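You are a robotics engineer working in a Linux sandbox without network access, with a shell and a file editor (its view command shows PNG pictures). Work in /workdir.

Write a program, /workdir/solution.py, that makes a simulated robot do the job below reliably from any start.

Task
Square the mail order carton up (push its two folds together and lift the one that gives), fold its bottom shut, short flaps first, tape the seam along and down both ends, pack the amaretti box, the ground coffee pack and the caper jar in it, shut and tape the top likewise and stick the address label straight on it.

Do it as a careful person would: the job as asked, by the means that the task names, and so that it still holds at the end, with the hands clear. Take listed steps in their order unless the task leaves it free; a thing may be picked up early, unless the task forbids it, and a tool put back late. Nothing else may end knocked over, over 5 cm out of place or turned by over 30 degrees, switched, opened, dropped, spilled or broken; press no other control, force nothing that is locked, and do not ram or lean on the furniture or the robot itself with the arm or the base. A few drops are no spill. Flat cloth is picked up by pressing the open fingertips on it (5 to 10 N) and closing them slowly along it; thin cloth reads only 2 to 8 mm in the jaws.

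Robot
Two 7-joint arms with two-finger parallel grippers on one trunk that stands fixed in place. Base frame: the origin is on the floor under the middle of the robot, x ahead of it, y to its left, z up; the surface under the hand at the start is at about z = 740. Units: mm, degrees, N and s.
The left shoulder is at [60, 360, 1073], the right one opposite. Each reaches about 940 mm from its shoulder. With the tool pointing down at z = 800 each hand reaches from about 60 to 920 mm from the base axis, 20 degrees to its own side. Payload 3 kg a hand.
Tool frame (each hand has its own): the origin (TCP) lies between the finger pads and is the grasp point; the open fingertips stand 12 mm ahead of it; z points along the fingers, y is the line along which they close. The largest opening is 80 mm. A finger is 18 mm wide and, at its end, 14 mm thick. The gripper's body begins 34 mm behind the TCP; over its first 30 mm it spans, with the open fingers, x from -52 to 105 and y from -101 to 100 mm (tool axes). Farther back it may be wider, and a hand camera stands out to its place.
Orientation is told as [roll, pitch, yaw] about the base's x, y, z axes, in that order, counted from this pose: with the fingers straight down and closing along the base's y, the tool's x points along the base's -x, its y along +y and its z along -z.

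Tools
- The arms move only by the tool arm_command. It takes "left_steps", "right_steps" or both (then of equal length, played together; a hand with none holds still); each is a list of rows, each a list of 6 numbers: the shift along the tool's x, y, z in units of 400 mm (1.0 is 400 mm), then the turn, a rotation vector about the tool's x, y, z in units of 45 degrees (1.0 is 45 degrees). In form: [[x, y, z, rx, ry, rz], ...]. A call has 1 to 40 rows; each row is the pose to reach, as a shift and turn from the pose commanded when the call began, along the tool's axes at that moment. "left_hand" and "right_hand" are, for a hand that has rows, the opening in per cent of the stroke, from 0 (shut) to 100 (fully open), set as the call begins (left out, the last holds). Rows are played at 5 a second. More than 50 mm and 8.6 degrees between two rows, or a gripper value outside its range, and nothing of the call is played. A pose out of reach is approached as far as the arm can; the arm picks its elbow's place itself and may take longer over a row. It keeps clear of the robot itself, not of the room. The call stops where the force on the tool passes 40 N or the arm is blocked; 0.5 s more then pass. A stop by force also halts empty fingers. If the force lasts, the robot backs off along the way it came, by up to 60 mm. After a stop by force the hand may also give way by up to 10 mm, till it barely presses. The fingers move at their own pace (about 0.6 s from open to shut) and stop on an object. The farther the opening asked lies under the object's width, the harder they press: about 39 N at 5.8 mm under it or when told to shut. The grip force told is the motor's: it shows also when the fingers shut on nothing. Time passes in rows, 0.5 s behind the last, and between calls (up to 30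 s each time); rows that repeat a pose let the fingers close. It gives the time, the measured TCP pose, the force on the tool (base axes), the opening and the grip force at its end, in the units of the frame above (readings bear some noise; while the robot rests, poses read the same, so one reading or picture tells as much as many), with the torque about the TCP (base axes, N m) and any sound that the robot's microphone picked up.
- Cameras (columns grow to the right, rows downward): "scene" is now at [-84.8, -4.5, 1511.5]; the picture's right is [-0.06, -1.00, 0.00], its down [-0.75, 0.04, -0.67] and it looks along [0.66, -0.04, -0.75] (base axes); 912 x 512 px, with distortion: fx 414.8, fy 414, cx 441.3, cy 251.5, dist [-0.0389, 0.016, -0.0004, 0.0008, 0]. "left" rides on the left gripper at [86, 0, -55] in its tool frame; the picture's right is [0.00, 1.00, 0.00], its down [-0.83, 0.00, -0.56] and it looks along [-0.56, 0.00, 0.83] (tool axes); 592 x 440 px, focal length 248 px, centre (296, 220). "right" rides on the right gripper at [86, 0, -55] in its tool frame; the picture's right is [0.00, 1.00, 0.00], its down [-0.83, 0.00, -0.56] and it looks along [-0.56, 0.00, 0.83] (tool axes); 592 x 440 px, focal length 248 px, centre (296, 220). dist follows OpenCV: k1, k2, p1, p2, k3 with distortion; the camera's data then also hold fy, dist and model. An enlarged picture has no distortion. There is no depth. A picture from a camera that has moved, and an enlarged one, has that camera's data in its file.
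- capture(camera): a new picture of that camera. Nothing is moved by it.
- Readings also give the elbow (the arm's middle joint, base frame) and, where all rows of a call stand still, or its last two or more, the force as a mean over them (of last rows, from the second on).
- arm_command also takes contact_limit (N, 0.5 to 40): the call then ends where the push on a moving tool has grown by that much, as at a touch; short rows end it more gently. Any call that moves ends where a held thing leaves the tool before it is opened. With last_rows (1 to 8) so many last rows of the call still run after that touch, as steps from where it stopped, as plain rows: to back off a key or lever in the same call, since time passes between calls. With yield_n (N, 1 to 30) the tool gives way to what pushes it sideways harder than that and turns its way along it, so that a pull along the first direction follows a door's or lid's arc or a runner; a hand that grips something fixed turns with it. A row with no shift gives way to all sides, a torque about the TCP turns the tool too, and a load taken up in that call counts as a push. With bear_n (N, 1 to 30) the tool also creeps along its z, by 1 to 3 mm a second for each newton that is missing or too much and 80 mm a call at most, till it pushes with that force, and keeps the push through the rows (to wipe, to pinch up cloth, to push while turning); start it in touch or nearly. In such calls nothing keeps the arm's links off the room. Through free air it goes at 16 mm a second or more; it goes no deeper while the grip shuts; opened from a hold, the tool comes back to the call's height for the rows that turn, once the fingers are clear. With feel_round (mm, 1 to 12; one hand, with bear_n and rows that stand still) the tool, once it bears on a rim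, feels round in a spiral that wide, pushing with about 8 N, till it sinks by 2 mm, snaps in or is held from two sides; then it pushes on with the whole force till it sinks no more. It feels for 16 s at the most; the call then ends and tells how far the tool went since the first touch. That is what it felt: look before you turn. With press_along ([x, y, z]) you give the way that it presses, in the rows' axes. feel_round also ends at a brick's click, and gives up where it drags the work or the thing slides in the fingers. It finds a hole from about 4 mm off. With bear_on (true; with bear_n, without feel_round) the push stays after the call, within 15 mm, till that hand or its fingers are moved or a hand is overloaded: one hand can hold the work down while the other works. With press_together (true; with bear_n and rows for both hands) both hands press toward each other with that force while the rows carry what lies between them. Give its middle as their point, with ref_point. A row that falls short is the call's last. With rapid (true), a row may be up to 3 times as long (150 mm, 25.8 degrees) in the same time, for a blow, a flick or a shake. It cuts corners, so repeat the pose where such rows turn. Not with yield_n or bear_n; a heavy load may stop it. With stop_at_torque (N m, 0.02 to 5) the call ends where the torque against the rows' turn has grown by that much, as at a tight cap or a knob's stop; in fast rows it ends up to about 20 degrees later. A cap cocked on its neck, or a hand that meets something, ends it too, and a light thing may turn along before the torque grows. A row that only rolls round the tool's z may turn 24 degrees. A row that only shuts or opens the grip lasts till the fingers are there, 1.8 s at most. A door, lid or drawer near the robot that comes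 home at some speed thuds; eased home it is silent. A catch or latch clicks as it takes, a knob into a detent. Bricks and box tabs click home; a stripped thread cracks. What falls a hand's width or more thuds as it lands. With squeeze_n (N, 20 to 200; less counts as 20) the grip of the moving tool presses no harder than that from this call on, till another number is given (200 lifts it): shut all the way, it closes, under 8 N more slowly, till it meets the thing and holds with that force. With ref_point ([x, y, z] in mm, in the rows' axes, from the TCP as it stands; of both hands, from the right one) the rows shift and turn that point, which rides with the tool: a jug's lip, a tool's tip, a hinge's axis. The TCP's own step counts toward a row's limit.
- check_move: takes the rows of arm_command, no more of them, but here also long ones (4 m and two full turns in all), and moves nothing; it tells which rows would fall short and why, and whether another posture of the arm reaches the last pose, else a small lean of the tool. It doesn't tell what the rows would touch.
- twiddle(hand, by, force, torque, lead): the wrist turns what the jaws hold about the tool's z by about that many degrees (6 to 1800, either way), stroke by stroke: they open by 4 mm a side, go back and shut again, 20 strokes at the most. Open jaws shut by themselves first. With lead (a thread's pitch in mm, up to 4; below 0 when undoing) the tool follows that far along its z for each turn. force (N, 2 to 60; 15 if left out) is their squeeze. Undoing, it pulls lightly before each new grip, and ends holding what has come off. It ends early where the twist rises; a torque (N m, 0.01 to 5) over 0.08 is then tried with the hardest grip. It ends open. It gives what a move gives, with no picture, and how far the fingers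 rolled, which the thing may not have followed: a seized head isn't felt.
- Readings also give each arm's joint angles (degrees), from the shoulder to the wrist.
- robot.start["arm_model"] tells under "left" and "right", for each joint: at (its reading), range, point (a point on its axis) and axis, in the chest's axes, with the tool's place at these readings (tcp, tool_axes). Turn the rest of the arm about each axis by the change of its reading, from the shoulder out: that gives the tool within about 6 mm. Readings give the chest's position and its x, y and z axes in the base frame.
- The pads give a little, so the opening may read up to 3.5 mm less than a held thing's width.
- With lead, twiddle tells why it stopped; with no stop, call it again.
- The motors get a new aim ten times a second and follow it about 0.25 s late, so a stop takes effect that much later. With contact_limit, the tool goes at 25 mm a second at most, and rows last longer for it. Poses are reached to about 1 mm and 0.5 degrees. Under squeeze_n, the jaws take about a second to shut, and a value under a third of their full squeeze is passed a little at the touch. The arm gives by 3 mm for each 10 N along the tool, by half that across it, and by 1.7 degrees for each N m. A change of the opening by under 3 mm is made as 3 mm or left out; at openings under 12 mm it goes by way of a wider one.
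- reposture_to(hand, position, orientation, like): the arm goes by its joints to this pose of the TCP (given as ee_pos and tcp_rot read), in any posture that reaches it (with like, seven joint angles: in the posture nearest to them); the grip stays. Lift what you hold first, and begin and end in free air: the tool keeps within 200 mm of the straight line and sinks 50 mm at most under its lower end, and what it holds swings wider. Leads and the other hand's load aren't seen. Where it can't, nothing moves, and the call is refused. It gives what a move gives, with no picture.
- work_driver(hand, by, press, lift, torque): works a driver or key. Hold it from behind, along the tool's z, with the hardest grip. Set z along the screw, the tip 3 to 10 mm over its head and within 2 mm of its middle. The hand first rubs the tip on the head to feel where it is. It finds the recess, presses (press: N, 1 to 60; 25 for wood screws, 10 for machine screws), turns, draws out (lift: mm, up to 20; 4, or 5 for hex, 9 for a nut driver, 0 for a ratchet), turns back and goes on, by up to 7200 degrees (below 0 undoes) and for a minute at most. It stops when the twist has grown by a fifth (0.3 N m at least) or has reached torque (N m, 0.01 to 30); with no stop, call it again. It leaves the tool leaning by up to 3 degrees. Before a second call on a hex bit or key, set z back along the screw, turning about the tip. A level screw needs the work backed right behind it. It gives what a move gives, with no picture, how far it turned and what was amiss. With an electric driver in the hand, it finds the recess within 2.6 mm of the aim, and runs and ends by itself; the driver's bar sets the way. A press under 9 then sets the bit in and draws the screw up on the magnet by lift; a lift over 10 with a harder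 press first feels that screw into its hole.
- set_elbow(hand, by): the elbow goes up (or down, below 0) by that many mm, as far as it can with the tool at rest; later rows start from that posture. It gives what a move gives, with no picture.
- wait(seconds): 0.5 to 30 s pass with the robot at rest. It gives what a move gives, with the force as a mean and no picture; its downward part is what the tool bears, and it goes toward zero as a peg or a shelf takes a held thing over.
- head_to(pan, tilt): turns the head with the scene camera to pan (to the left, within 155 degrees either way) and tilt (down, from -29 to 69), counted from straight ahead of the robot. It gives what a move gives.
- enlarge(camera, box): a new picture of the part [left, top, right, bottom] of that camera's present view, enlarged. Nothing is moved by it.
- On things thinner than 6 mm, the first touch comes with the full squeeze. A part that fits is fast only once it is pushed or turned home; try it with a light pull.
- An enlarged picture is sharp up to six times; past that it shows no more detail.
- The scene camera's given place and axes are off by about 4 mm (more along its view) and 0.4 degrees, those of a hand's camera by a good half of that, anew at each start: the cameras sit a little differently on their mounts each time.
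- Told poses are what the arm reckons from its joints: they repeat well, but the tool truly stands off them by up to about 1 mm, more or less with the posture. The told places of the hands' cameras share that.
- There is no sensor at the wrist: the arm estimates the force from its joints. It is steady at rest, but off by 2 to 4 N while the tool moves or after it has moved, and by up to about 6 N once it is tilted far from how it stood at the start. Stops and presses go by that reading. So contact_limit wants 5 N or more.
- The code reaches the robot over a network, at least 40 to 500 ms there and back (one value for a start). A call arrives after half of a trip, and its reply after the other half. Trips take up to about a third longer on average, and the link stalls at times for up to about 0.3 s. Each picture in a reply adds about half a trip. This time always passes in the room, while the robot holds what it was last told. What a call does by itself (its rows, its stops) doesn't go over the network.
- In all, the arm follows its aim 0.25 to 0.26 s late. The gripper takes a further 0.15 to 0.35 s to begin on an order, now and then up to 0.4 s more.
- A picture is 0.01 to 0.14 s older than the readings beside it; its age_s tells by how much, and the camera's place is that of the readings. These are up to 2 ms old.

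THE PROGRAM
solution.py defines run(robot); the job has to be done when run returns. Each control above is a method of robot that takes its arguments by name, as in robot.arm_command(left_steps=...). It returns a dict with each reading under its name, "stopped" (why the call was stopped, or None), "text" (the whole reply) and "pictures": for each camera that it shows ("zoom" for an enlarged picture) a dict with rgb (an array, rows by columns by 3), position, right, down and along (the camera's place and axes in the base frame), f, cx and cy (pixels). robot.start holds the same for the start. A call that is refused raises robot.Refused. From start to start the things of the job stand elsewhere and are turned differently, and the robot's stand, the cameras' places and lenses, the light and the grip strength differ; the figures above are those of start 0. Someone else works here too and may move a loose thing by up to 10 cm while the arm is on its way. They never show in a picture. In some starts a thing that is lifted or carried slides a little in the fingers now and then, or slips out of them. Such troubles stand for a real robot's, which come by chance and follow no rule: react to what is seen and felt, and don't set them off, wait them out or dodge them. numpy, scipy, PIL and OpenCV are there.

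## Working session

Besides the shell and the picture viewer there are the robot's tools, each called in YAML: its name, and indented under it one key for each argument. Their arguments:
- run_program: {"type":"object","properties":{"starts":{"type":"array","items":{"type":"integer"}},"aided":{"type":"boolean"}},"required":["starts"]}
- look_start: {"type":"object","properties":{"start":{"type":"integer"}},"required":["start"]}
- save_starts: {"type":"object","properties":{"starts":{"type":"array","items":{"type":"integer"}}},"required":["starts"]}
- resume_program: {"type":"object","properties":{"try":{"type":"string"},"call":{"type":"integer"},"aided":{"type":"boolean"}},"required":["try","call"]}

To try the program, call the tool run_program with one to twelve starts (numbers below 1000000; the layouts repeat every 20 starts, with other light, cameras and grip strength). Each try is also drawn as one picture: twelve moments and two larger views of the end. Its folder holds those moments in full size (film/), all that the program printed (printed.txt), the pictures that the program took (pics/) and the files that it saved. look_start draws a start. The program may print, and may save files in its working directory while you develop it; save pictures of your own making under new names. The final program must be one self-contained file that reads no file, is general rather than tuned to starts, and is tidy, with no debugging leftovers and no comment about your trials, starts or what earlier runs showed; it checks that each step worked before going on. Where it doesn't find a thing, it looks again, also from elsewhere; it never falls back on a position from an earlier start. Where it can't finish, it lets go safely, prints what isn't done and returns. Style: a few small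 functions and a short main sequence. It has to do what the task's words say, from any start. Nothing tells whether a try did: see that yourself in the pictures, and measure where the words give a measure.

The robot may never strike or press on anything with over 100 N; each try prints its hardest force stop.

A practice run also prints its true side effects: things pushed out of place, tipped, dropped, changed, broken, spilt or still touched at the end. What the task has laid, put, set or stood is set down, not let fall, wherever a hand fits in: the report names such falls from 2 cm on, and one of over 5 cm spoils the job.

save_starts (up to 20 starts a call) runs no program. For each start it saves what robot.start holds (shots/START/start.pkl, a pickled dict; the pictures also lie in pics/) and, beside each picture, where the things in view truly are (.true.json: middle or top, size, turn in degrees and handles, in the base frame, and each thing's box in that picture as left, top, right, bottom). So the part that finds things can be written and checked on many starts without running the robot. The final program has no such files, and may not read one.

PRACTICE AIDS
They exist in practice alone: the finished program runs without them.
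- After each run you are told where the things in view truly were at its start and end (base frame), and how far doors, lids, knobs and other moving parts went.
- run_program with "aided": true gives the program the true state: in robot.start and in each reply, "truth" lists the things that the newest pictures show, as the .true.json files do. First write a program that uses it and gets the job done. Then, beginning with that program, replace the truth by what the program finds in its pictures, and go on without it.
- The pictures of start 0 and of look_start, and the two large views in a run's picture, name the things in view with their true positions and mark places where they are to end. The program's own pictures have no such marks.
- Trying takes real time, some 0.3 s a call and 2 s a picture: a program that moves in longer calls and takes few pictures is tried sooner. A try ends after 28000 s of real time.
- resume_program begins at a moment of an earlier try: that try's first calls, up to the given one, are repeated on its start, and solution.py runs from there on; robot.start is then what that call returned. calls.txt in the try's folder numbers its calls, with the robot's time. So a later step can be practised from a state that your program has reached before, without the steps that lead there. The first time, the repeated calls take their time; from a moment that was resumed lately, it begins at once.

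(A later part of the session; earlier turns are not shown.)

View /workdir/v/m.png

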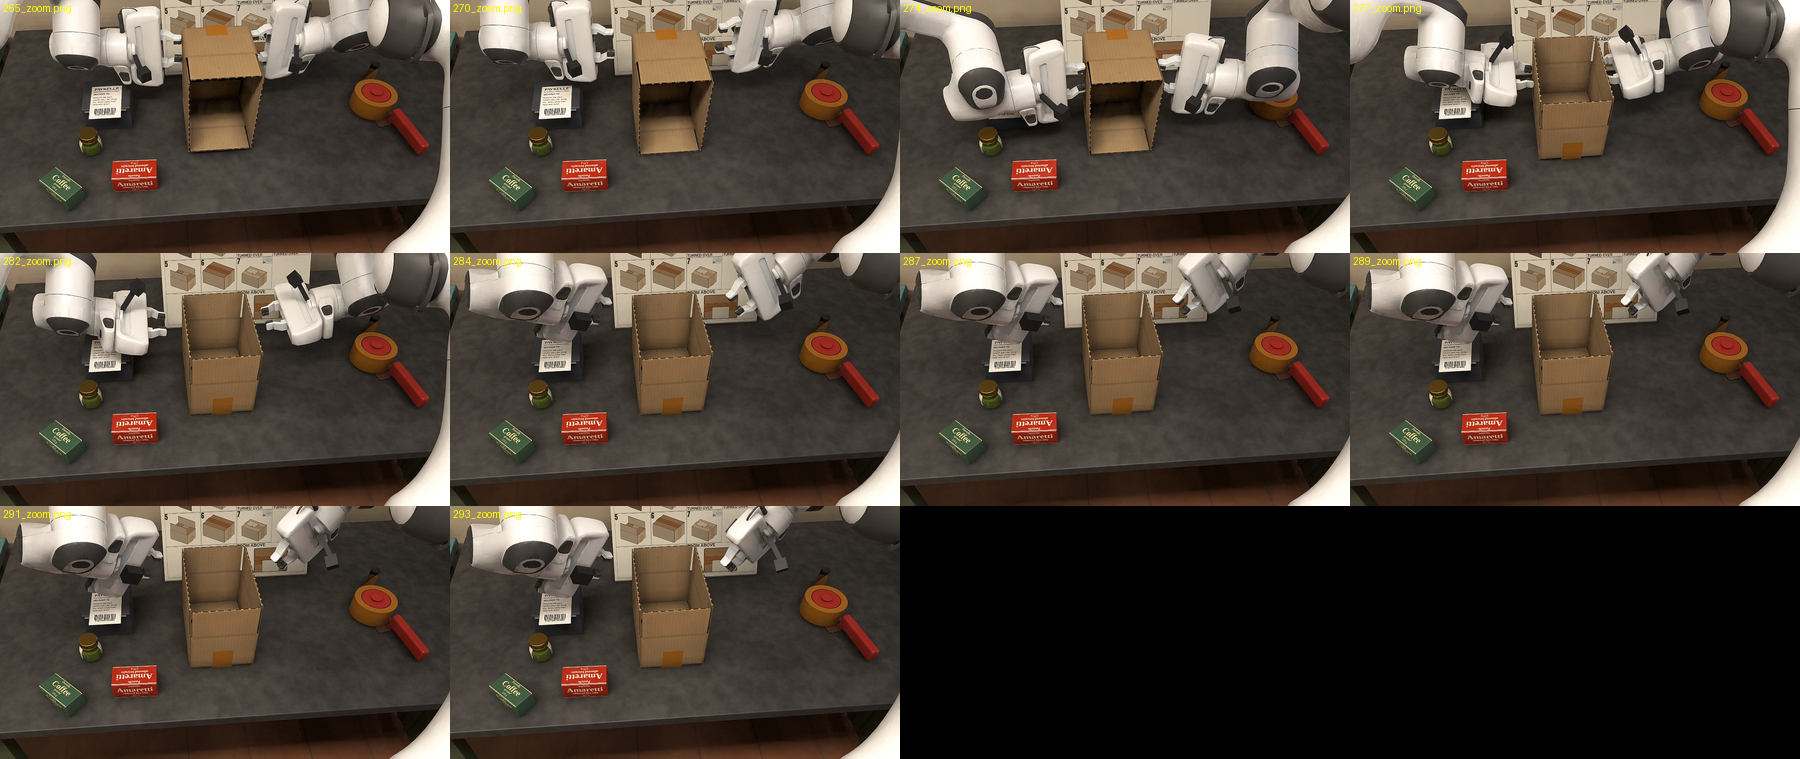

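```bash
cd /workdir; cat lib0.py; ls; ls runs | tail -40
```

```text
import numpy as np, cv2, time, json
from scipy.spatial.transform import Rotation as Rot
np.set_printoptions(precision=1,suppress=True,linewidth=200)
R0=np.diag([-1.,1,-1])
X,Y,Z=np.eye(3)
L,Rr='left','right'
def V(*a): return np.array(a,float)
def unit(v): v=np.asarray(v,float); return v/np.linalg.norm(v)
def rpy(r,p,y): return Rot.from_euler('xyz',[r,p,y],degrees=True).as_matrix()@R0
def rot(axis,deg): return Rot.from_rotvec(unit(axis)*np.radians(deg)).as_matrix()
def frame(z,y):
    z=unit(z); y=np.asarray(y,float); y=unit(y-z*(y@z)); return np.c_[np.cross(y,z),y,z]
def angle(A,B): return np.degrees(Rot.from_matrix(A@B.T).magnitude())
def lerp(a,b,t):
    return a[0]+(b[0]-a[0])*t, Rot.from_rotvec(Rot.from_matrix(b[1]@a[1].T).as_rotvec()*t).as_matrix()@a[1]
class Bot:
    def __init__(s,robot):
        s.r=robot; s.last=robot.start; s.cmd={}; s.T={}; s.n=0
        for h in (L,Rr): s.cmd[h]=s.pose(h)
        s.note(robot.start)
    def note(s,r):
        s.n+=1
        for t in r.get('truth') or []: s.T[t['name'].replace('mail order carton ','')]=t
        return r
    def pose(s,h): return V(*s.last[h+'_ee_pos']), rpy(*s.last[h+'_tcp_rot'])
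    def rows(s,h,poses):
        p0,Ra=s.cmd[h]
        return [list(map(float,np.r_[Ra.T@(p-p0)/400,Rot.from_matrix(Ra.T@R).as_rotvec(degrees=True)/45])) for p,R in poses]
    def path(s,step=45,ang=8,quiet=False,**kw):
        W={h:[s.cmd[h]]+[(V(*p),R) for p,R in kw.pop(h)] for h in (L,Rr) if h in kw}
        P={h:[] for h in W}
        for i in range(1,len(next(iter(W.values())))):
            n=int(max(max(1,np.ceil(np.linalg.norm(w[i][0]-w[i-1][0])/step-1e-6),np.ceil(angle(w[i][1],w[i-1][1])/ang-1e-6)) for w in W.values()))
            for h,w in W.items(): P[h]+=[lerp(w[i-1],w[i],k/n) for k in range(1,n+1)]
        for i in range(0,len(next(iter(P.values()))),40):
            s.last=s.note(s.r.arm_command(**{h+'_steps':s.rows(h,P[h][i:i+40]) for h in P},**kw))
            for h in P:
                s.cmd[h]=P[h][i:i+40][-1]; m=s.pose(h)
                if s.last['stopped'] or np.linalg.norm(m[0]-s.cmd[h][0])>12 or angle(m[1],s.cmd[h][1])>6 or 'bear_n' in kw:
                    if 'bear_n' not in kw and 'contact_limit' not in kw: print('  resync',h,s.cmd[h][0],m[0],round(angle(m[1],s.cmd[h][1]),1))
                    s.cmd[h]=m
            extra=s.last['text'].split('clock:')[0].strip()
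            if s.last['stopped'] or extra: print('  [%d]'%(s.n-1),extra[:400] or s.last['stopped'])
            if s.last['stopped']: break
        return s.last
    def go(s,h,p=None,R=None,hand=None,**kw):
        p0,Ra=s.cmd[h]
        if hand is not None: kw[h+'_hand']=hand/0.8
        return s.path(**{h:[(p0 if p is None else p,Ra if R is None else R)]},**kw)
    def by(s,h,d,**kw): return s.go(h,s.cmd[h][0]+V(*d),**kw)
    def grip(s,h,mm,rows=4,**kw): return s.path(**{h:[s.cmd[h]]*rows,h+'_hand':mm/0.8},**kw)
    def repost(s,h,p,R,like=None):
        o=Rot.from_matrix(R@R0.T).as_euler('xyz',degrees=True)
        kw={} if like is None else {'like':[float(a) for a in like]}
        s.last=s.note(s.r.reposture_to(hand=h,position=[float(a) for a in p],orientation=[float(a) for a in o],**kw)); s.cmd[h]=s.pose(h); return s.last
    def wait(s,t): s.last=s.note(s.r.wait(seconds=t)); return s.last
    def snap(s,cam='scene',box=None):
        r=s.note(s.r.capture(camera=cam) if box is None else s.r.enlarge(camera=cam,box=[int(a) for a in box]))
        return next(iter(r['pictures'].values()))
    def st(s,tag='',hands=(L,Rr)):
        print('[%d] %s t=%.1f'%(s.n-1,tag,s.last['clock']),' | '.join('%s p%s r%s F%s o%.1f'%(h[0],V(*s.last[h+'_ee_pos']),V(*s.last[h+'_tcp_rot']).round(),V(*s.last[h+'_ft_force']),s.last[h+'_opening']) for h in hands))
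    def joints(s): print('   q',V(*s.last['left_joint angles']).round(),V(*s.last['right_joint angles']).round())
    def carton(s):
        o=[]
        for n,t in sorted(s.T.items()):
            if 'now' in t: o.append('%s=%d'%(''.join(w[0] for w in n.split()),t['now']))
        t=s.T.get('mail order carton'); i=s.T.get('inside')
        print('   ',' '.join(o),t and (t['centre'],t['yaw'],t['tilt']),i and (i['top'],i['yaw']))
def proj(c,P):
    d=np.asarray(P,float)-c['position']; z=d@c['along']
    return np.stack([c['cx']+c['f']*(d@c['right'])/z,c['cy']+c['f']*(d@c['down'])/z],-1)
def lookat(cam,target,up=(0,0,1)):
    al=unit(V(*target)-V(*cam)); dn=V(*up); dn=unit(dn-al*(dn@al)); rt=np.cross(dn,al)
    C=np.c_[rt,dn,al]; Ct=np.c_[[0,1,0],[-.827,0,-.562],[-.562,0,.827]]
    R=Rot.from_matrix(C@Ct.T).as_matrix()
    return V(*cam)-R@V(86,0,-55),R
GX=-40
def gunpose(roller,tilt,t=-X):
    gx=-(np.cos(np.radians(tilt))*Z+np.sin(np.radians(tilt))*t); gz=np.cross(Z,t)
    gy=np.cross(gz,gx)
    if gz@Y>0: gz=-gz; gy=-gy
    return V(*roller)-(141-GX)*gx+34*gy,frame(-gz,gy)
class Box:
    """c: middle at table level; el: seam direction (away from robot); es: left"""
    def __init__(s,c,yaw):
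        s.c=V(c[0],c[1],740); s.yaw=(yaw+90)%180-90; s.R=rot(Z,s.yaw); s.el,s.es=s.R[:,0],s.R[:,1]
    def at(s,l,t,z): return s.c+l*s.el+t*s.es+z*Z
    def side(s,sg,t,z,l=0,tilt=40):
        zt=-np.cos(np.radians(tilt))*Z-np.sin(np.radians(tilt))*sg*s.es
        return s.at(l,sg*t,z)-12*zt,frame(zt,sg*s.el)
def tbox(b):
    b.snap('scene',(330,110,610,330)); t=b.T['inside']; return Box(t['top'],t['yaw'])
SG={L:1,Rr:-1}
def both(b,f,pts,**kw): return b.path(**{h:[f(SG[h],*p) for p in pts] for h in SG},**kw)
def quarter(b,B,g,h0,h1,R0_,look):
    g=V(*g)
    def P(sg,a,gap,lift):
        T=rot(B.es,a); a_=np.radians(a); M=B.at(0,0,h0*np.cos(a_)+h1*np.sin(a_)+lift)
        return M+T@B.R@(g+(0,sg*(78.3+13.5+gap),0)),T@R0_(sg)
    both(b,P,[(0,40,30)],left_hand=50,right_hand=50); both(b,P,[(0,8,0)],step=20); both(b,P,[(0,-4,0)],step=3); look('squeeze')
    both(b,P,[(0,-4,12)],step=4); both(b,P,[(a,-4,12) for a in range(5,91,5)],step=20); look('turned')
    both(b,P,[(90,-4,1)],step=3); both(b,P,[(90,10,1)],step=5); both(b,P,[(90,40,30)],step=25); look('down'); b.joints()
def turn_over(b,B,look):
    quarter(b,B,(-68,0,75),94.7,114,lambda sg:B.side(sg,0,0,tilt=82)[1],look)
    quarter(b,B,(-15.5,0,68),114,94.7,lambda sg:rot(B.es,-90)@B.side(sg,0,0,tilt=78)[1]@rot(Z,180),look)
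def splay(b,B,look,peak=100):
    def P(sg,t,z): return B.side(sg,t,112+z,tilt=25)
    def arc(ph,r=58):
        a=np.radians(ph); n=2+9*abs(np.cos(a-np.radians(25))); return 76.5+r*np.sin(a)-n*np.cos(a),r*np.cos(a)+n*np.sin(a)
    both(b,P,[(130,130),(52,100)],step=25,left_hand=50,right_hand=50); both(b,P,[(52,58)],step=10); look('in')
    both(b,P,[arc(a) for a in range(0,51,5)],step=6); look('50')
    both(b,P,[arc(a) for a in range(55,peak+1,5)],step=6); look('peak')
    both(b,P,[arc(a) for a in range(peak,39,-10)]+[(120,130)],step=15); look('free')
geo.py
kin.py
last.sh
lay.py
lib0.py
mont.py
pics
runs
shots
solution.py
start0
t1.py
tab.py
v
004_start0
005_start9
006_start9
007_start9
008_start0
009_start0
010_start9
011_start9
012_start9
013_start0
013_start1
013_start2
013_start3
013_start4
013_start5
013_start6
013_start7
013_start8
013_start9
014_start9
015_start9
016_start9
017_start9
018_start9
019_start9
020_start9
021_start9
022_start9
023_start9
024_start9
025_start9
026_start9
027_start9
028_start9
029_start9
030_start9
031_start9
032_start9
033_start9
034_start9
```

```bash
cd /workdir; n=$(wc -l < lib0.py); for r in 007 014 016 022 023 024 028 030 031 034; do echo "=== $r"; f=runs/${r}_start9/solution.py; awk '/^def run/{p=1} p' $f; done
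```

```text
=== 007
def run(robot):
    b=Bot(robot)
    def look(): b.st(); b.snap('scene',(280,130,640,400)); b.carton()
    b.st()
    for i in range(3):
        b.by(Rr,(0,-4,4)); b.st()
    look()
    b.by(Rr,(0,-80,30),step=8); look()
    b.by(L,(0,20,100),step=20); look()
    b.wait(15); look()
=== 014
def run(robot):
    b=Bot(robot)
    def look(tag=''): b.st(tag); b.snap('scene',(250,40,680,400)); b.carton()
    b.path(left=[((560,8,950),b.cmd[L][1])],right=[((560,-400,1000),b.cmd[Rr][1])])
    b.go(Rr,(450,-560,1100),R0)
    z=V(np.cos(np.radians(35)),0,-np.sin(np.radians(35))); R=frame(z,Z); Rd=frame(-Z,X)
    b.path(left=[((520,-150,1000),Rd),((390,-266,880),R)],left_hand=60)
    look()
    b.go(L,(402,-266,835),R,step=20); b.go(L,(444,-266,826),R,step=10); look()
    b.grip(L,0,6); look('shut')
    b.go(L,(450,-266,900),frame(V(np.cos(np.radians(45)),0,-np.sin(np.radians(45))),Z),step=15); look()
    b.go(L,(560,-200,1010),Rd,step=15,ang=4); look()
    b.go(L,(640,-100,1005),R0,step=15,ang=5); look()
    b.go(L,(640,-100,988),R0,step=5); look()
    b.grip(L,50); look()
    b.by(L,(0,0,60),step=15); b.go(L,(450,300,1100)); look()
=== 016
def run(robot):
    b=Bot(robot)
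    def look(tag=''): b.st(tag); b.snap('scene',(250,40,680,400)); b.carton()
    b.go(L,(650,-235,1005),step=15); b.go(L,(650,-235,988),step=5); b.grip(L,30); b.by(L,(0,0,60),step=15); b.go(L,(500,200,1100)); look()
    t=b.T['left bottom flap']; th0=t0=b.T['left wall']['now']
    pl=V(*t['centre']); pr=V(*b.T['right bottom flap']['centre']); print(pl,pr)
    d=unit(pl-pr); a0=np.degrees(np.arctan2(d[1],d[0]))-90
    u=V(np.sin(np.radians(th0)),-np.cos(np.radians(th0)),0); u=rot(Z,a0)@u; n=np.cross(Z,u)
    pl[2]=pr[2]=983; c=(pl+pr)/2
    R=yawR(th0-90+a0)
    b.path(left=[(pl+(0,0,70)+5*n,R)],right=[(pr+(0,0,70)-5*n,R)],left_hand=30,right_hand=30); b.st()
    b.path(left=[(pl+5*n,R)],right=[(pr-5*n,R)],step=8); look(); b.joints()
    if b.last['stopped']: return
    b.path(left=[(pl,R)]*6,right=[(pr,R)]*6,left_hand=0,right_hand=0)
    c=c+(0,0,12)
    def poses(t,c):
        a=a0*0-(t-th0)*20/140; d=rot(Z,a)@Y; R=yawR(t-90+a)
        return (c+110*d,R),(c-110*d,R)
    now=[th0]
    def th(t):
        P=[poses(k,c) for k in np.linspace(now[0],t,int(abs(t-now[0])/5)+2)[1:]]; now[0]=t
        b.path(left=[p[0] for p in P],right=[p[1] for p in P],ang=6,step=10)
        return b.last['stopped']
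    th(th0); look()
    for t in (60,90,120,150,165,130,100,90):
        if th(t): break
        look(str(t)); print(V(*b.last['left_ft_torque'])*100,V(*b.last['right_ft_torque'])*100)
    c=c-(0,0,10); th(now[0])
    b.path(left=[b.cmd[L]]*6,right=[b.cmd[Rr]]*6,left_hand=40,right_hand=40); look('open')
    b.path(left=[(b.cmd[L][0]+(0,0,70),b.cmd[L][1]),((500,300,1100),R0)],right=[(b.cmd[Rr][0]+(0,0,70),b.cmd[Rr][1]),((450,-500,1100),R0)],step=30); look('end')
=== 022
def run(robot):
    b=Bot(robot)
    def look(tag=''): b.st(tag); b.snap('scene',(300,100,660,400)); b.carton()
    c=V(576.5,-158,0); el=unit(V(35,220,0))
    def P(l,z,sg,be=6):
        o=sg*el; zt=-np.cos(np.radians(be))*Z-np.sin(np.radians(be))*o; R=frame(zt,el)
        return c+o*l+Z*z-12*zt+54*sg*R[:,1],R
    def mv(*pts,**kw): return b.path(left=[P(l,z,1) for l,z in pts],right=[P(l,z,-1) for l,z in pts],**kw)
    mv((90,970),(70,955),(68,920),(72,895),(80,886),step=6); look('down')
    for l in (84,88,92):
        mv((l,886),step=2); b.wait(.5); look('out %d'%l)
        if abs(b.last['left_ft_force'][1])>18: break
    mv((70,890),(66,905),(66,960),step=5); mv((79,1050),(250,1100),step=30); look('end')
    b.go(Rr,(450,-560,1100),R0)
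    t=b.T['back bottom flap']; p=V(*t['centre'])+40*el; p[2]=985
    b.go(L,p+60*Z,yawR(-99),hand=30); b.go(L,p,step=10); b.grip(L,0,6); b.by(L,(0,0,20),step=5)
    b.go(L,(590,-53,1005),R0,step=10,ang=5); b.go(L,(590,-53,987),step=4); b.grip(L,30); b.by(L,(0,0,60),step=15); look()
    c=V(*b.T['inside']['top']); c[2]=927.5
    def P(s,z,sg,be=40,l=0):
        o=sg*Y; zt=-np.cos(np.radians(be))*Z-np.sin(np.radians(be))*o; R=frame(zt,sg*X)
        return c+o*s+Z*z+l*X-12*zt,R
    def arc(ph,be=40):
        r=max(45,56-.25*ph)
        ph=np.radians(ph); n=2+9*abs(np.cos(np.radians(be)+ph)); return (76.5-r*np.sin(ph)+n*np.cos(ph),r*np.cos(ph)+n*np.sin(ph))
    mv((140,120),(100,58),step=25)
    for a in (20,40,60,88):
        mv(*[arc(k) for k in range(a-20,a+1,5)],step=6); look(str(a))
        if b.last['stopped']: return
    mv(*[arc(a) for a in range(80,29,-10)],(130,110),step=12); look('free')
    g={'centre':(634,-566,769),'yaw':10}; R=rpy(0,0,g['yaw']); gx=-R[:,0]; gy=R[:,1]
    p=V(*g['centre'])+GX*gx-16*gy
    b.go(Rr,p+250*Z,R,hand=52); b.go(Rr,p+30*Z); b.go(Rr,p,step=10); b.grip(Rr,0,5); b.by(Rr,(0,0,60),step=10); b.by(Rr,(0,0,200))
    c=V(*b.T['inside']['top']); c[2]=0; print(c)
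    b.go(L,c+(-50,0,1020),R0,hand=56); b.go(L,c+(-50,0,960),step=6); look('hold')
    b.go(L,c+(-50,0,941),step=2); b.wait(1); look('hold')
=== 023
def run(robot):
    b=Bot(robot)
    def look(tag='',cam=False):
        b.st(tag); print('   T',b.last['right_ft_torque']); b.snap('scene',(330,90,630,330)); b.carton()
        if cam: b.snap(L)
    c=V(625,-127,927.5); hx=V(-70,0,0)
    b.go(L,c+hx+(0,0,80),hand=76); b.go(L,c+hx+(0,0,60),step=6)
    for ph in (50,60,70,80,90):
        a=np.radians(ph); s=76.5-60*np.sin(a)+2*np.cos(a); z=60*np.cos(a)+2*np.sin(a)+12
        b.go(L,c+hx+(0,0,z-(3 if ph==90 else 0)),hand=2*s,step=4); b.st(str(ph),[L])
    look('hold',True)
    c=c+(0,0,1.8)
    b.path(right=[gunpose(ro,t) for t,ro in [(30,c+(100,-250,40)),(10,c+(150,-120,-20)),(0,c+(145,0,-45))]]); look('far')
    b.go(Rr,*gunpose(c+(128,0,-45),0),step=5); b.wait(.5); look('near')
    for l in (124,121,119):
        b.go(Rr,*gunpose(c+(l,0,-45),0),step=2); b.wait(.5); look('l%d'%l)
        if b.last['right_ft_force'][0]>3: break
    b.go(Rr,*gunpose(c+(l,0,0),0),step=5); look('up',True)
    b.path(right=[gunpose(c+(110+10*np.cos(a),0,10*np.sin(a)),np.degrees(a)/9) for a in np.radians([30,60,90])],step=3); look('edge',True)
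    b.go(Rr,*gunpose(c+(60,0,10),10),step=5); look('top',True)
    b.go(Rr,*gunpose(c+(20,0,10),10),step=5); look('top',True)
=== 024
def run(robot):
    b=Bot(robot)
    def look(tag='',box=None):
        b.st(tag,[Rr]); print('   T',b.last['right_ft_torque']); b.snap(L,box); b.carton()
    c=V(625,-127,929.3)
    b.cmd[Rr]=gunpose(c+(55,0,10),10)
    b.by(L,(0,0,30),step=5); b.by(L,(0,170,60),hand=80,step=25)
    b.go(L,*lookat((780,130,1010),(690,-127,920))); look('aside'); look('z',(196,140,396,290))
    b.go(Rr,*gunpose(c+(0,0,10),10),step=5); look('top',(146,110,446,330))
    b.go(Rr,*gunpose(c+(-80,0,10),15),step=5); look('top',(146,110,446,330))
    b.snap('scene',(390,130,540,290))
=== 028
def run(robot):
    b=Bot(robot)
    def look(tag='',box=None):
        b.st(tag); b.snap('scene',(390,150,540,290)); g=b.T['red tape gun']; print('   T',b.last['right_ft_torque'],g['centre'],g['yaw'],b.T['inside']['top'],b.T['inside']['yaw'])
    c=V(624,-127,929.3)
    b.cmd[Rr]=gunpose(c+(-80,0,10),15)
    R=frame((0,-0.64,-.77),X)
    b.go(L,c+(30,90,60),R,hand=80); b.go(L,c+(30,60,25),step=10); b.go(L,c+(30,60,8),step=2)
    b.path(right=[gunpose(c+(l,0,z),t) for l,z,t in [(-110,10,12),(-116,8,12),(-120,3,12),(-121,-3,12),(-121,-9,15)]],step=4); look('round')
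    b.path(right=[gunpose(c+(l,0,z),t) for l,z,t in [(-121,-13,25),(-121,-18,35),(-121,-25,44)]],step=4,ang=3); look('tilt')
    b.go(Rr,*gunpose(c+(-121,0,-50),44),step=5); look('down')
    b.by(Rr,(-10,0,0),step=4); look('off')
    b.by(Rr,(-30,-100,60),step=10); look('off')
=== 030
def run(robot):
    b=Bot(robot)
    def look(tag='',box=None):
        b.st(tag,[Rr]); b.snap('scene',(390,150,540,290)); g=b.T['red tape gun']; print('   T',b.last['right_ft_torque'],g['centre'],g['yaw'],b.T['inside']['top'],b.T['inside']['yaw'])
    c=V(624,-127,929.3)
    b.cmd[Rr]=gunpose(c+(-121,0,-9),15)
    b.path(right=[gunpose(c+(l,0,z),t) for l,z,t in [(-118,-9,15),(-118,-13,25),(-117.5,-18,35),(-117,-25,44)]],step=4,ang=3); look('tilt')
    b.go(Rr,*gunpose(c+(-117,0,-50),44),step=5); look('down')
    for t in (36,30,24):
        a=np.radians(t); d=max(12,25*np.cos(a)-13*np.sin(a))
        b.go(Rr,*gunpose(c+(-105-d,0,-50),t),step=4,ang=2); look('t%d'%t)
    b.by(Rr,(-20,0,0),step=4); look('off')
    b.by(Rr,(-10,-70,20),step=10); look('off')
=== 031
def run(robot):
    b=Bot(robot)
    def look(tag=''): b.st(tag); b.snap('scene',(330,110,610,330)); b.carton()
    b.by(L,(0,20,30),step=8); b.by(L,(0,100,60))
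    b.by(Rr,(0,-150,30))
    g={'centre':(634,-566,769),'yaw':10}; R=rpy(0,0,g['yaw']); gx=-R[:,0]; gy=R[:,1]
    p=V(*g['centre'])+GX*gx-16*gy
    b.go(Rr,p+250*Z,R); b.go(Rr,p+30*Z); b.go(Rr,p+1*Z,step=4); b.st('gun'); b.grip(Rr,52); b.by(Rr,(0,0,60),step=15); b.by(Rr,(0,0,200))
    B=tbox(b); b.go(Rr,*B.side(-1,180,280))
    quarter(b,B,(-40,0,55),94.7,114,look)
    quarter(b,B,(12.5,0,36),114,94.7,look)
=== 034
def run(robot):
    b=Bot(robot)
    def look(tag=''): b.st(tag); b.snap('scene',(330,110,610,330)); b.carton()
    B=tbox(b)
    turn_over(b,B,look)
    both(b,lambda sg:B.side(sg,170,260,tilt=40),[()])
    B=tbox(b); splay(b,B,look)
```

```bash
cd /workdir; cat geo.py kin.py last.sh mont.py lay.py; ls runs/034_start9 runs/034_start9/pics | head -60
```

```text
import json,numpy as np,cv2
np.set_printoptions(precision=1,suppress=True,linewidth=200)
def load(f):
    c=json.load(open(f.replace('.png','.json')))
    for k in ('position','right','down','along'): c[k]=np.array(c[k],float)
    c['rgb']=cv2.imread(f)[:,:,::-1].copy(); return c
def ray(c,u,v):
    x,y=(u-c['cx'])/c['f'],(v-c['cy'])/c.get('fy',c['f'])
    if c.get('dist') is not None:
        x,y=cv2.undistortPoints(np.array([[[x,y]]],float),np.eye(3),np.array(c['dist'],float))[0,0]
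    return c['along']+x*c['right']+y*c['down']
def onz(c,u,v,z):
    d=ray(c,u,v); return c['position']+d*(z-c['position'][2])/d[2]
def tri(obs):
    A=np.zeros((3,3));b=np.zeros(3)
    for c,u,v in obs:
        d=ray(c,u,v); d/=np.linalg.norm(d); M=np.eye(3)-np.outer(d,d); A+=M; b+=M@c['position']
    return np.linalg.solve(A,b)
def proj(c,P):
    d=np.asarray(P,float)-c['position']; z=d@c['along']; x=(d@c['right'])/z; y=(d@c['down'])/z
    if c.get('dist') is not None:
        k1,k2,p1,p2,k3=c['dist']; r=x*x+y*y; g=1+k1*r+k2*r*r+k3*r**3
        x,y=x*g+2*p1*x*y+p2*(r+2*x*x),y*g+p1*(r+2*y*y)+2*p2*x*y
    return np.stack([c['cx']+c['f']*x,c['cy']+c.get('fy',c['f'])*y],-1)
def ortho(c,o,ex,ey,w,h,s=1):
    a,b=np.meshgrid(np.arange(w*s)/s,np.arange(h*s)/s)
    P=np.asarray(o,float)+a[...,None]*np.asarray(ex,float)+b[...,None]*np.asarray(ey,float)
    m=proj(c,P).astype(np.float32); return cv2.remap(c['rgb'],m[...,0],m[...,1],cv2.INTER_CUBIC)
import pickle,numpy as np
from scipy.spatial.transform import Rotation as Rot
AM=pickle.load(open('/workdir/shots/0/start.pkl','rb'))['arm_model']
CH=np.array([0,0,1072.8])
def rod(a,t):
    K=np.array([[0,-a[2],a[1]],[a[2],0,-a[0]],[-a[1],a[0],0]]); return np.eye(3)+np.sin(t)*K+(1-np.cos(t))*K@K
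class Arm:
    def __init__(s,h):
        m=AM[h]; s.at=np.array(m['at']); s.rg=np.array(m['range']); s.pt=np.array(m['point'])+CH
        s.ax=np.array(m['axis']); s.ax/=np.linalg.norm(s.ax,axis=1)[:,None]; s.tcp=np.array(m['tcp'])+CH; s.R=np.array(m['tool_axes']).T
    def fk(s,q):
        R=np.eye(3); t=np.zeros(3); P=[];A=[]
        for i in range(7):
            p=R@s.pt[i]+t; a=R@s.ax[i]; P.append(p); A.append(a)
            M=rod(a,np.radians(q[i]-s.at[i])); R=M@R; t=M@(t-p)+p
        return R@s.tcp+t,R@s.R,np.array(P),np.array(A)
    def ik(s,p,R,q,it=60,null=0.1):
        q=np.array(q,float); mid=s.rg.mean(1); hw=(s.rg[:,1]-s.rg[:,0])/2
        for k in range(it):
            p1,R1,P,A=s.fk(q); e=np.r_[(p-p1)/300,Rot.from_matrix(R@R1.T).as_rotvec()]
            J=np.r_[np.cross(A,p1-P).T/300,A.T]; Ji=J.T@np.linalg.inv(J@J.T+1e-3*np.eye(6))
            u=(q-mid)/hw; g=-null*u**5*(k<it-8)
            d=Ji@e+(np.eye(7)-Ji@J)@g; d*=min(1,.3/(np.abs(d).max()+1e-9))
            q=np.clip(q+np.degrees(d),s.rg[:,0]+1,s.rg[:,1]-1)
        p1,R1,P,A=s.fk(q)
        return q,np.linalg.norm(p-p1)+3*np.degrees(Rot.from_matrix(R@R1.T).magnitude()),P
    def margin(s,q): return np.minimum(q-s.rg[:,0],s.rg[:,1]-q).min()
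    def track(s,poses,q=None,show=True):
        from lib0 import lerp,angle
        q=s.at if q is None else q; a=s.fk(q)[:2]; worst=(0,999)
        for b in poses:
            b=(np.array(b[0],float),b[1]); n=int(max(1,np.linalg.norm(b[0]-a[0])/40,angle(a[1],b[1])/8)); m=999;E=0
            for k in range(1,n+1):
                q,e,P=s.ik(*lerp(a,b,k/n),q,14); m=min(m,s.margin(q)); E=max(E,e)
            if show: print('  p',b[0].round(),'q',q.round(),'err %.0f margin %.0f'%(E,m),'elbow',P[3].round(),'wrist',P[4].round())
            a=b
        return q
ARM={h:Arm(h) for h in ('left','right')}
#!/bin/bash
# last.sh cols width [pattern] [skip]: montage of the newest run's pictures
R=${RUN:-$(ls -d runs/* | sort -V | tail -1)}
python3 mont.py v/m.png ${1:-3} ${2:-592} $(ls $R/pics/*.png | sort -V | grep -v '/000_' | grep -E "${3:-.}" | tail -n +${4:-1} | head -n ${5:-30})
echo $R
import sys
from PIL import Image, ImageDraw
# mont.py out cols width files...
out,cols,w=sys.argv[1],int(sys.argv[2]),int(sys.argv[3]); fs=sys.argv[4:]
ims=[Image.open(f).convert('RGB') for f in fs]
ims=[i.resize((w,int(i.height*w/i.width)),Image.LANCZOS) for i in ims]
rows=[ims[i:i+cols] for i in range(0,len(ims),cols)]
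H=sum(max(i.height for i in r) for r in rows)
W=Image.new('RGB',(cols*w,H)); y=0; k=0
for r in rows:
    for j,i in enumerate(r):
        W.paste(i,(j*w,y)); ImageDraw.Draw(W).text((j*w+3,y+2),fs[k].split('/')[-1],fill=(255,255,0)); k+=1
    y+=max(i.height for i in r)
W.save(out)
import json,glob,numpy as np,cv2
S=0.42
def px(x,y): return int((450-y)*S),int((1150-x)*S)
tiles=[]
for s in range(20):
    T={}
    for f in glob.glob(f'shots/{s}/pics/*.true.json'):
        for t in json.load(open(f))['things']: T[t['name']]=t
    try: T.update(json.load(open(f'runs/013_start{s}/truth.json')))
    except Exception: pass
    im=np.full((int(900*S),int(1200*S),3),255,np.uint8)
    for x in range(300,1101,100): cv2.line(im,px(x,450),px(x,-750),(225,225,225))
    for y in range(-700,401,100): cv2.line(im,px(250,y),px(1150,y),(225,225,225) if y else (150,150,150))
    def rect(c,a,b,yaw,col,off=0):
        e=np.array([np.cos(np.radians(yaw)),np.sin(np.radians(yaw))]); n=np.array([-e[1],e[0]]); c=np.array(c[:2])+off*e
        cv2.polylines(im,[np.array([px(*(c+i*a/2*e+j*b/2*n)) for i,j in [(1,1),(1,-1),(-1,-1),(-1,1)]])],True,col,2)
    for n,col in [('amaretti box',(0,0,255)),('ground coffee pack',(0,150,0)),('caper jar',(0,200,200)),('label feeder',(80,80,80)),('address label',(200,0,200)),('red tape gun',(0,100,255)),('carton leaflet',(255,0,0))]:
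        if n in T: rect(T[n]['centre'],*T[n]['size'][:2],T[n]['yaw'],col)
    t=T.get('mail order carton')
    if t: rect(t['centre'],370,262,t['yaw'],(50,110,160),75)
    rect((625,-127),228,157,0,(255,200,100))
    cv2.putText(im,str(s),(5,20),0,.7,(0,0,0),2); tiles.append(im)
cv2.imwrite('v/lay.png',np.vstack([np.hstack(tiles[i:i+4]) for i in range(0,20,4)]))
runs/034_start9:
calls.txt
film
film.png
pics
printed.txt
solution.py

runs/034_start9/pics:
258_zoom.json
258_zoom.png
262_zoom.json
262_zoom.png
265_zoom.json
265_zoom.png
270_zoom.json
270_zoom.png
274_zoom.json
274_zoom.png
277_zoom.json
277_zoom.png
282_zoom.json
282_zoom.png
284_zoom.json
284_zoom.png
287_zoom.json
287_zoom.png
289_zoom.json
289_zoom.png
291_zoom.json
291_zoom.png
293_zoom.json
293_zoom.png
```

```bash
cd /workdir; tail -40 runs/034_start9/calls.txt | cut -c1-200; for r in 005 006; do echo "=== $r"; awk '/^def run/{p=1} p' runs/${r}_start9/solution.py; done; grep -n "yawR" runs/016_start9/solution.py | head -3
```

```text
201 283.5 s arm_command
202 285.4 s arm_command
203 286.8 s arm_command
204 288.4 s arm_command
205 288.5 s enlarge
206 291.6 s arm_command
207 291.7 s enlarge
208 293.6 s arm_command
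209 294.8 s arm_command
210 296.3 s arm_command
211 296.4 s enlarge
212 297.6 s arm_command
213 301.9 s arm_command
214 302.0 s enlarge
215 303.5 s arm_command
216 304.7 s arm_command
217 305.8 s arm_command
218 305.9 s enlarge
219 307.9 s arm_command
220 309.9 s arm_command
221 311.3 s arm_command
222 311.4 s enlarge
223 312.7 s arm_command
224 316.9 s arm_command
225 317.0 s enlarge
226 318.5 s arm_command
227 319.9 s arm_command
228 320.9 s arm_command
229 321.0 s enlarge
230 324.2 s arm_command
231 324.4 s enlarge
232 325.4 s arm_command
233 326.4 s arm_command
234 326.5 s enlarge
235 327.4 s arm_command
236 327.5 s enlarge
237 328.5 s arm_command
238 328.8 s enlarge
239 329.7 s arm_command
240 329.8 s enlarge
=== 005
def run(robot):
    b=Bot(robot)
    RL=rot(X,-10)@rpy(0,0,-90); RR=rot(X,10)@rpy(0,0,90)
    print(RL[:,2],RR[:,2],RL[:,0])
    tip=V(-9,0,12)
    def at(p,R): return (V(*p)-R@tip,R)
    b.path(left=[at((560,0,950),RL),at((560,-15,800),RL)],right=[at((560,-420,950),RR),at((560,-405,800),RR)],left_hand=80,right_hand=80)
    b.st(); b.joints()
    b.path(left=[at((560,-15,752),RL)],right=[at((560,-405,752),RR)])
    b.go(L,b.cmd[L][0]-15*Z,contact_limit=5,step=3); b.st()
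    b.go(Rr,b.cmd[Rr][0]-15*Z,contact_limit=5,step=3); b.st()
    b.snap(Rr); b.snap(L)
    zl=b.pose(L)[0][2]+2; zr=b.pose(Rr)[0][2]+2
    b.path(left=[(V(*b.cmd[L][0][:2],zl),RL)],right=[(V(*b.cmd[Rr][0][:2],zr),RR)])
    b.path(left=[(b.cmd[L][0]-9*Y,RL)],right=[(b.cmd[Rr][0]+9*Y,RR)],step=3); b.wait(.5); b.st()
    for i in range(4):
        b.by(Rr,(0,1.5,0)); b.wait(.5); b.st()
    b.snap(Rr); b.carton()
    p0=b.cmd[Rr][0]
    def arc(a): return (p0+V(0,152*(np.cos(np.radians(2))-np.cos(np.radians(a))),152*(np.sin(np.radians(a))-np.sin(np.radians(2)))),RR)
    for a in (10,25,45):
        b.path(right=[arc(t) for t in np.arange(a-{10:6,25:12,45:18}[a],a+1,3)],step=10); b.st(); b.snap('scene',(280,130,640,400)); b.carton()
    b.snap(Rr); b.snap(L)
=== 006
def run(robot):
    b=Bot(robot)
    RL=b.cmd[L][1]; RR=b.cmd[Rr][1]
    p0=V(560,-400.5,755.5)
    def arc(a): return (p0+V(0,152*(np.cos(np.radians(2))-np.cos(np.radians(a))),152*(np.sin(np.radians(a))-np.sin(np.radians(2)))),RR)
    def look(): b.st(); b.snap('scene',(280,130,640,400)); b.carton()
    for a in (40,35,30,25,20):
        b.path(right=[arc(a)]); b.st()
    look()
    b.path(right=[arc(t) for t in range(20,46,5)]); b.st()
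    RL=rot(X,-24)@rpy(0,0,-90)
    tip=V(-9,0,12); q=b.cmd[L][0]+b.cmd[L][1]@tip
    b.go(L,q-RL@tip+2*Z,RL,ang=3); b.st()
    for a in (55,65,72,80):
        b.path(right=[arc(a-4),arc(a)]); b.st()
    look()
    for a in (70,60,50,40):
        b.path(right=[arc(a+4),arc(a)]); b.st()
    look()
    b.wait(10); look()
83:def yawR(a): return rpy(0,0,a)
93:    R=yawR(th0-90+a0)
100:        a=a0*0-(t-th0)*20/140; d=rot(Z,a)@Y; R=yawR(t-90+a)
```

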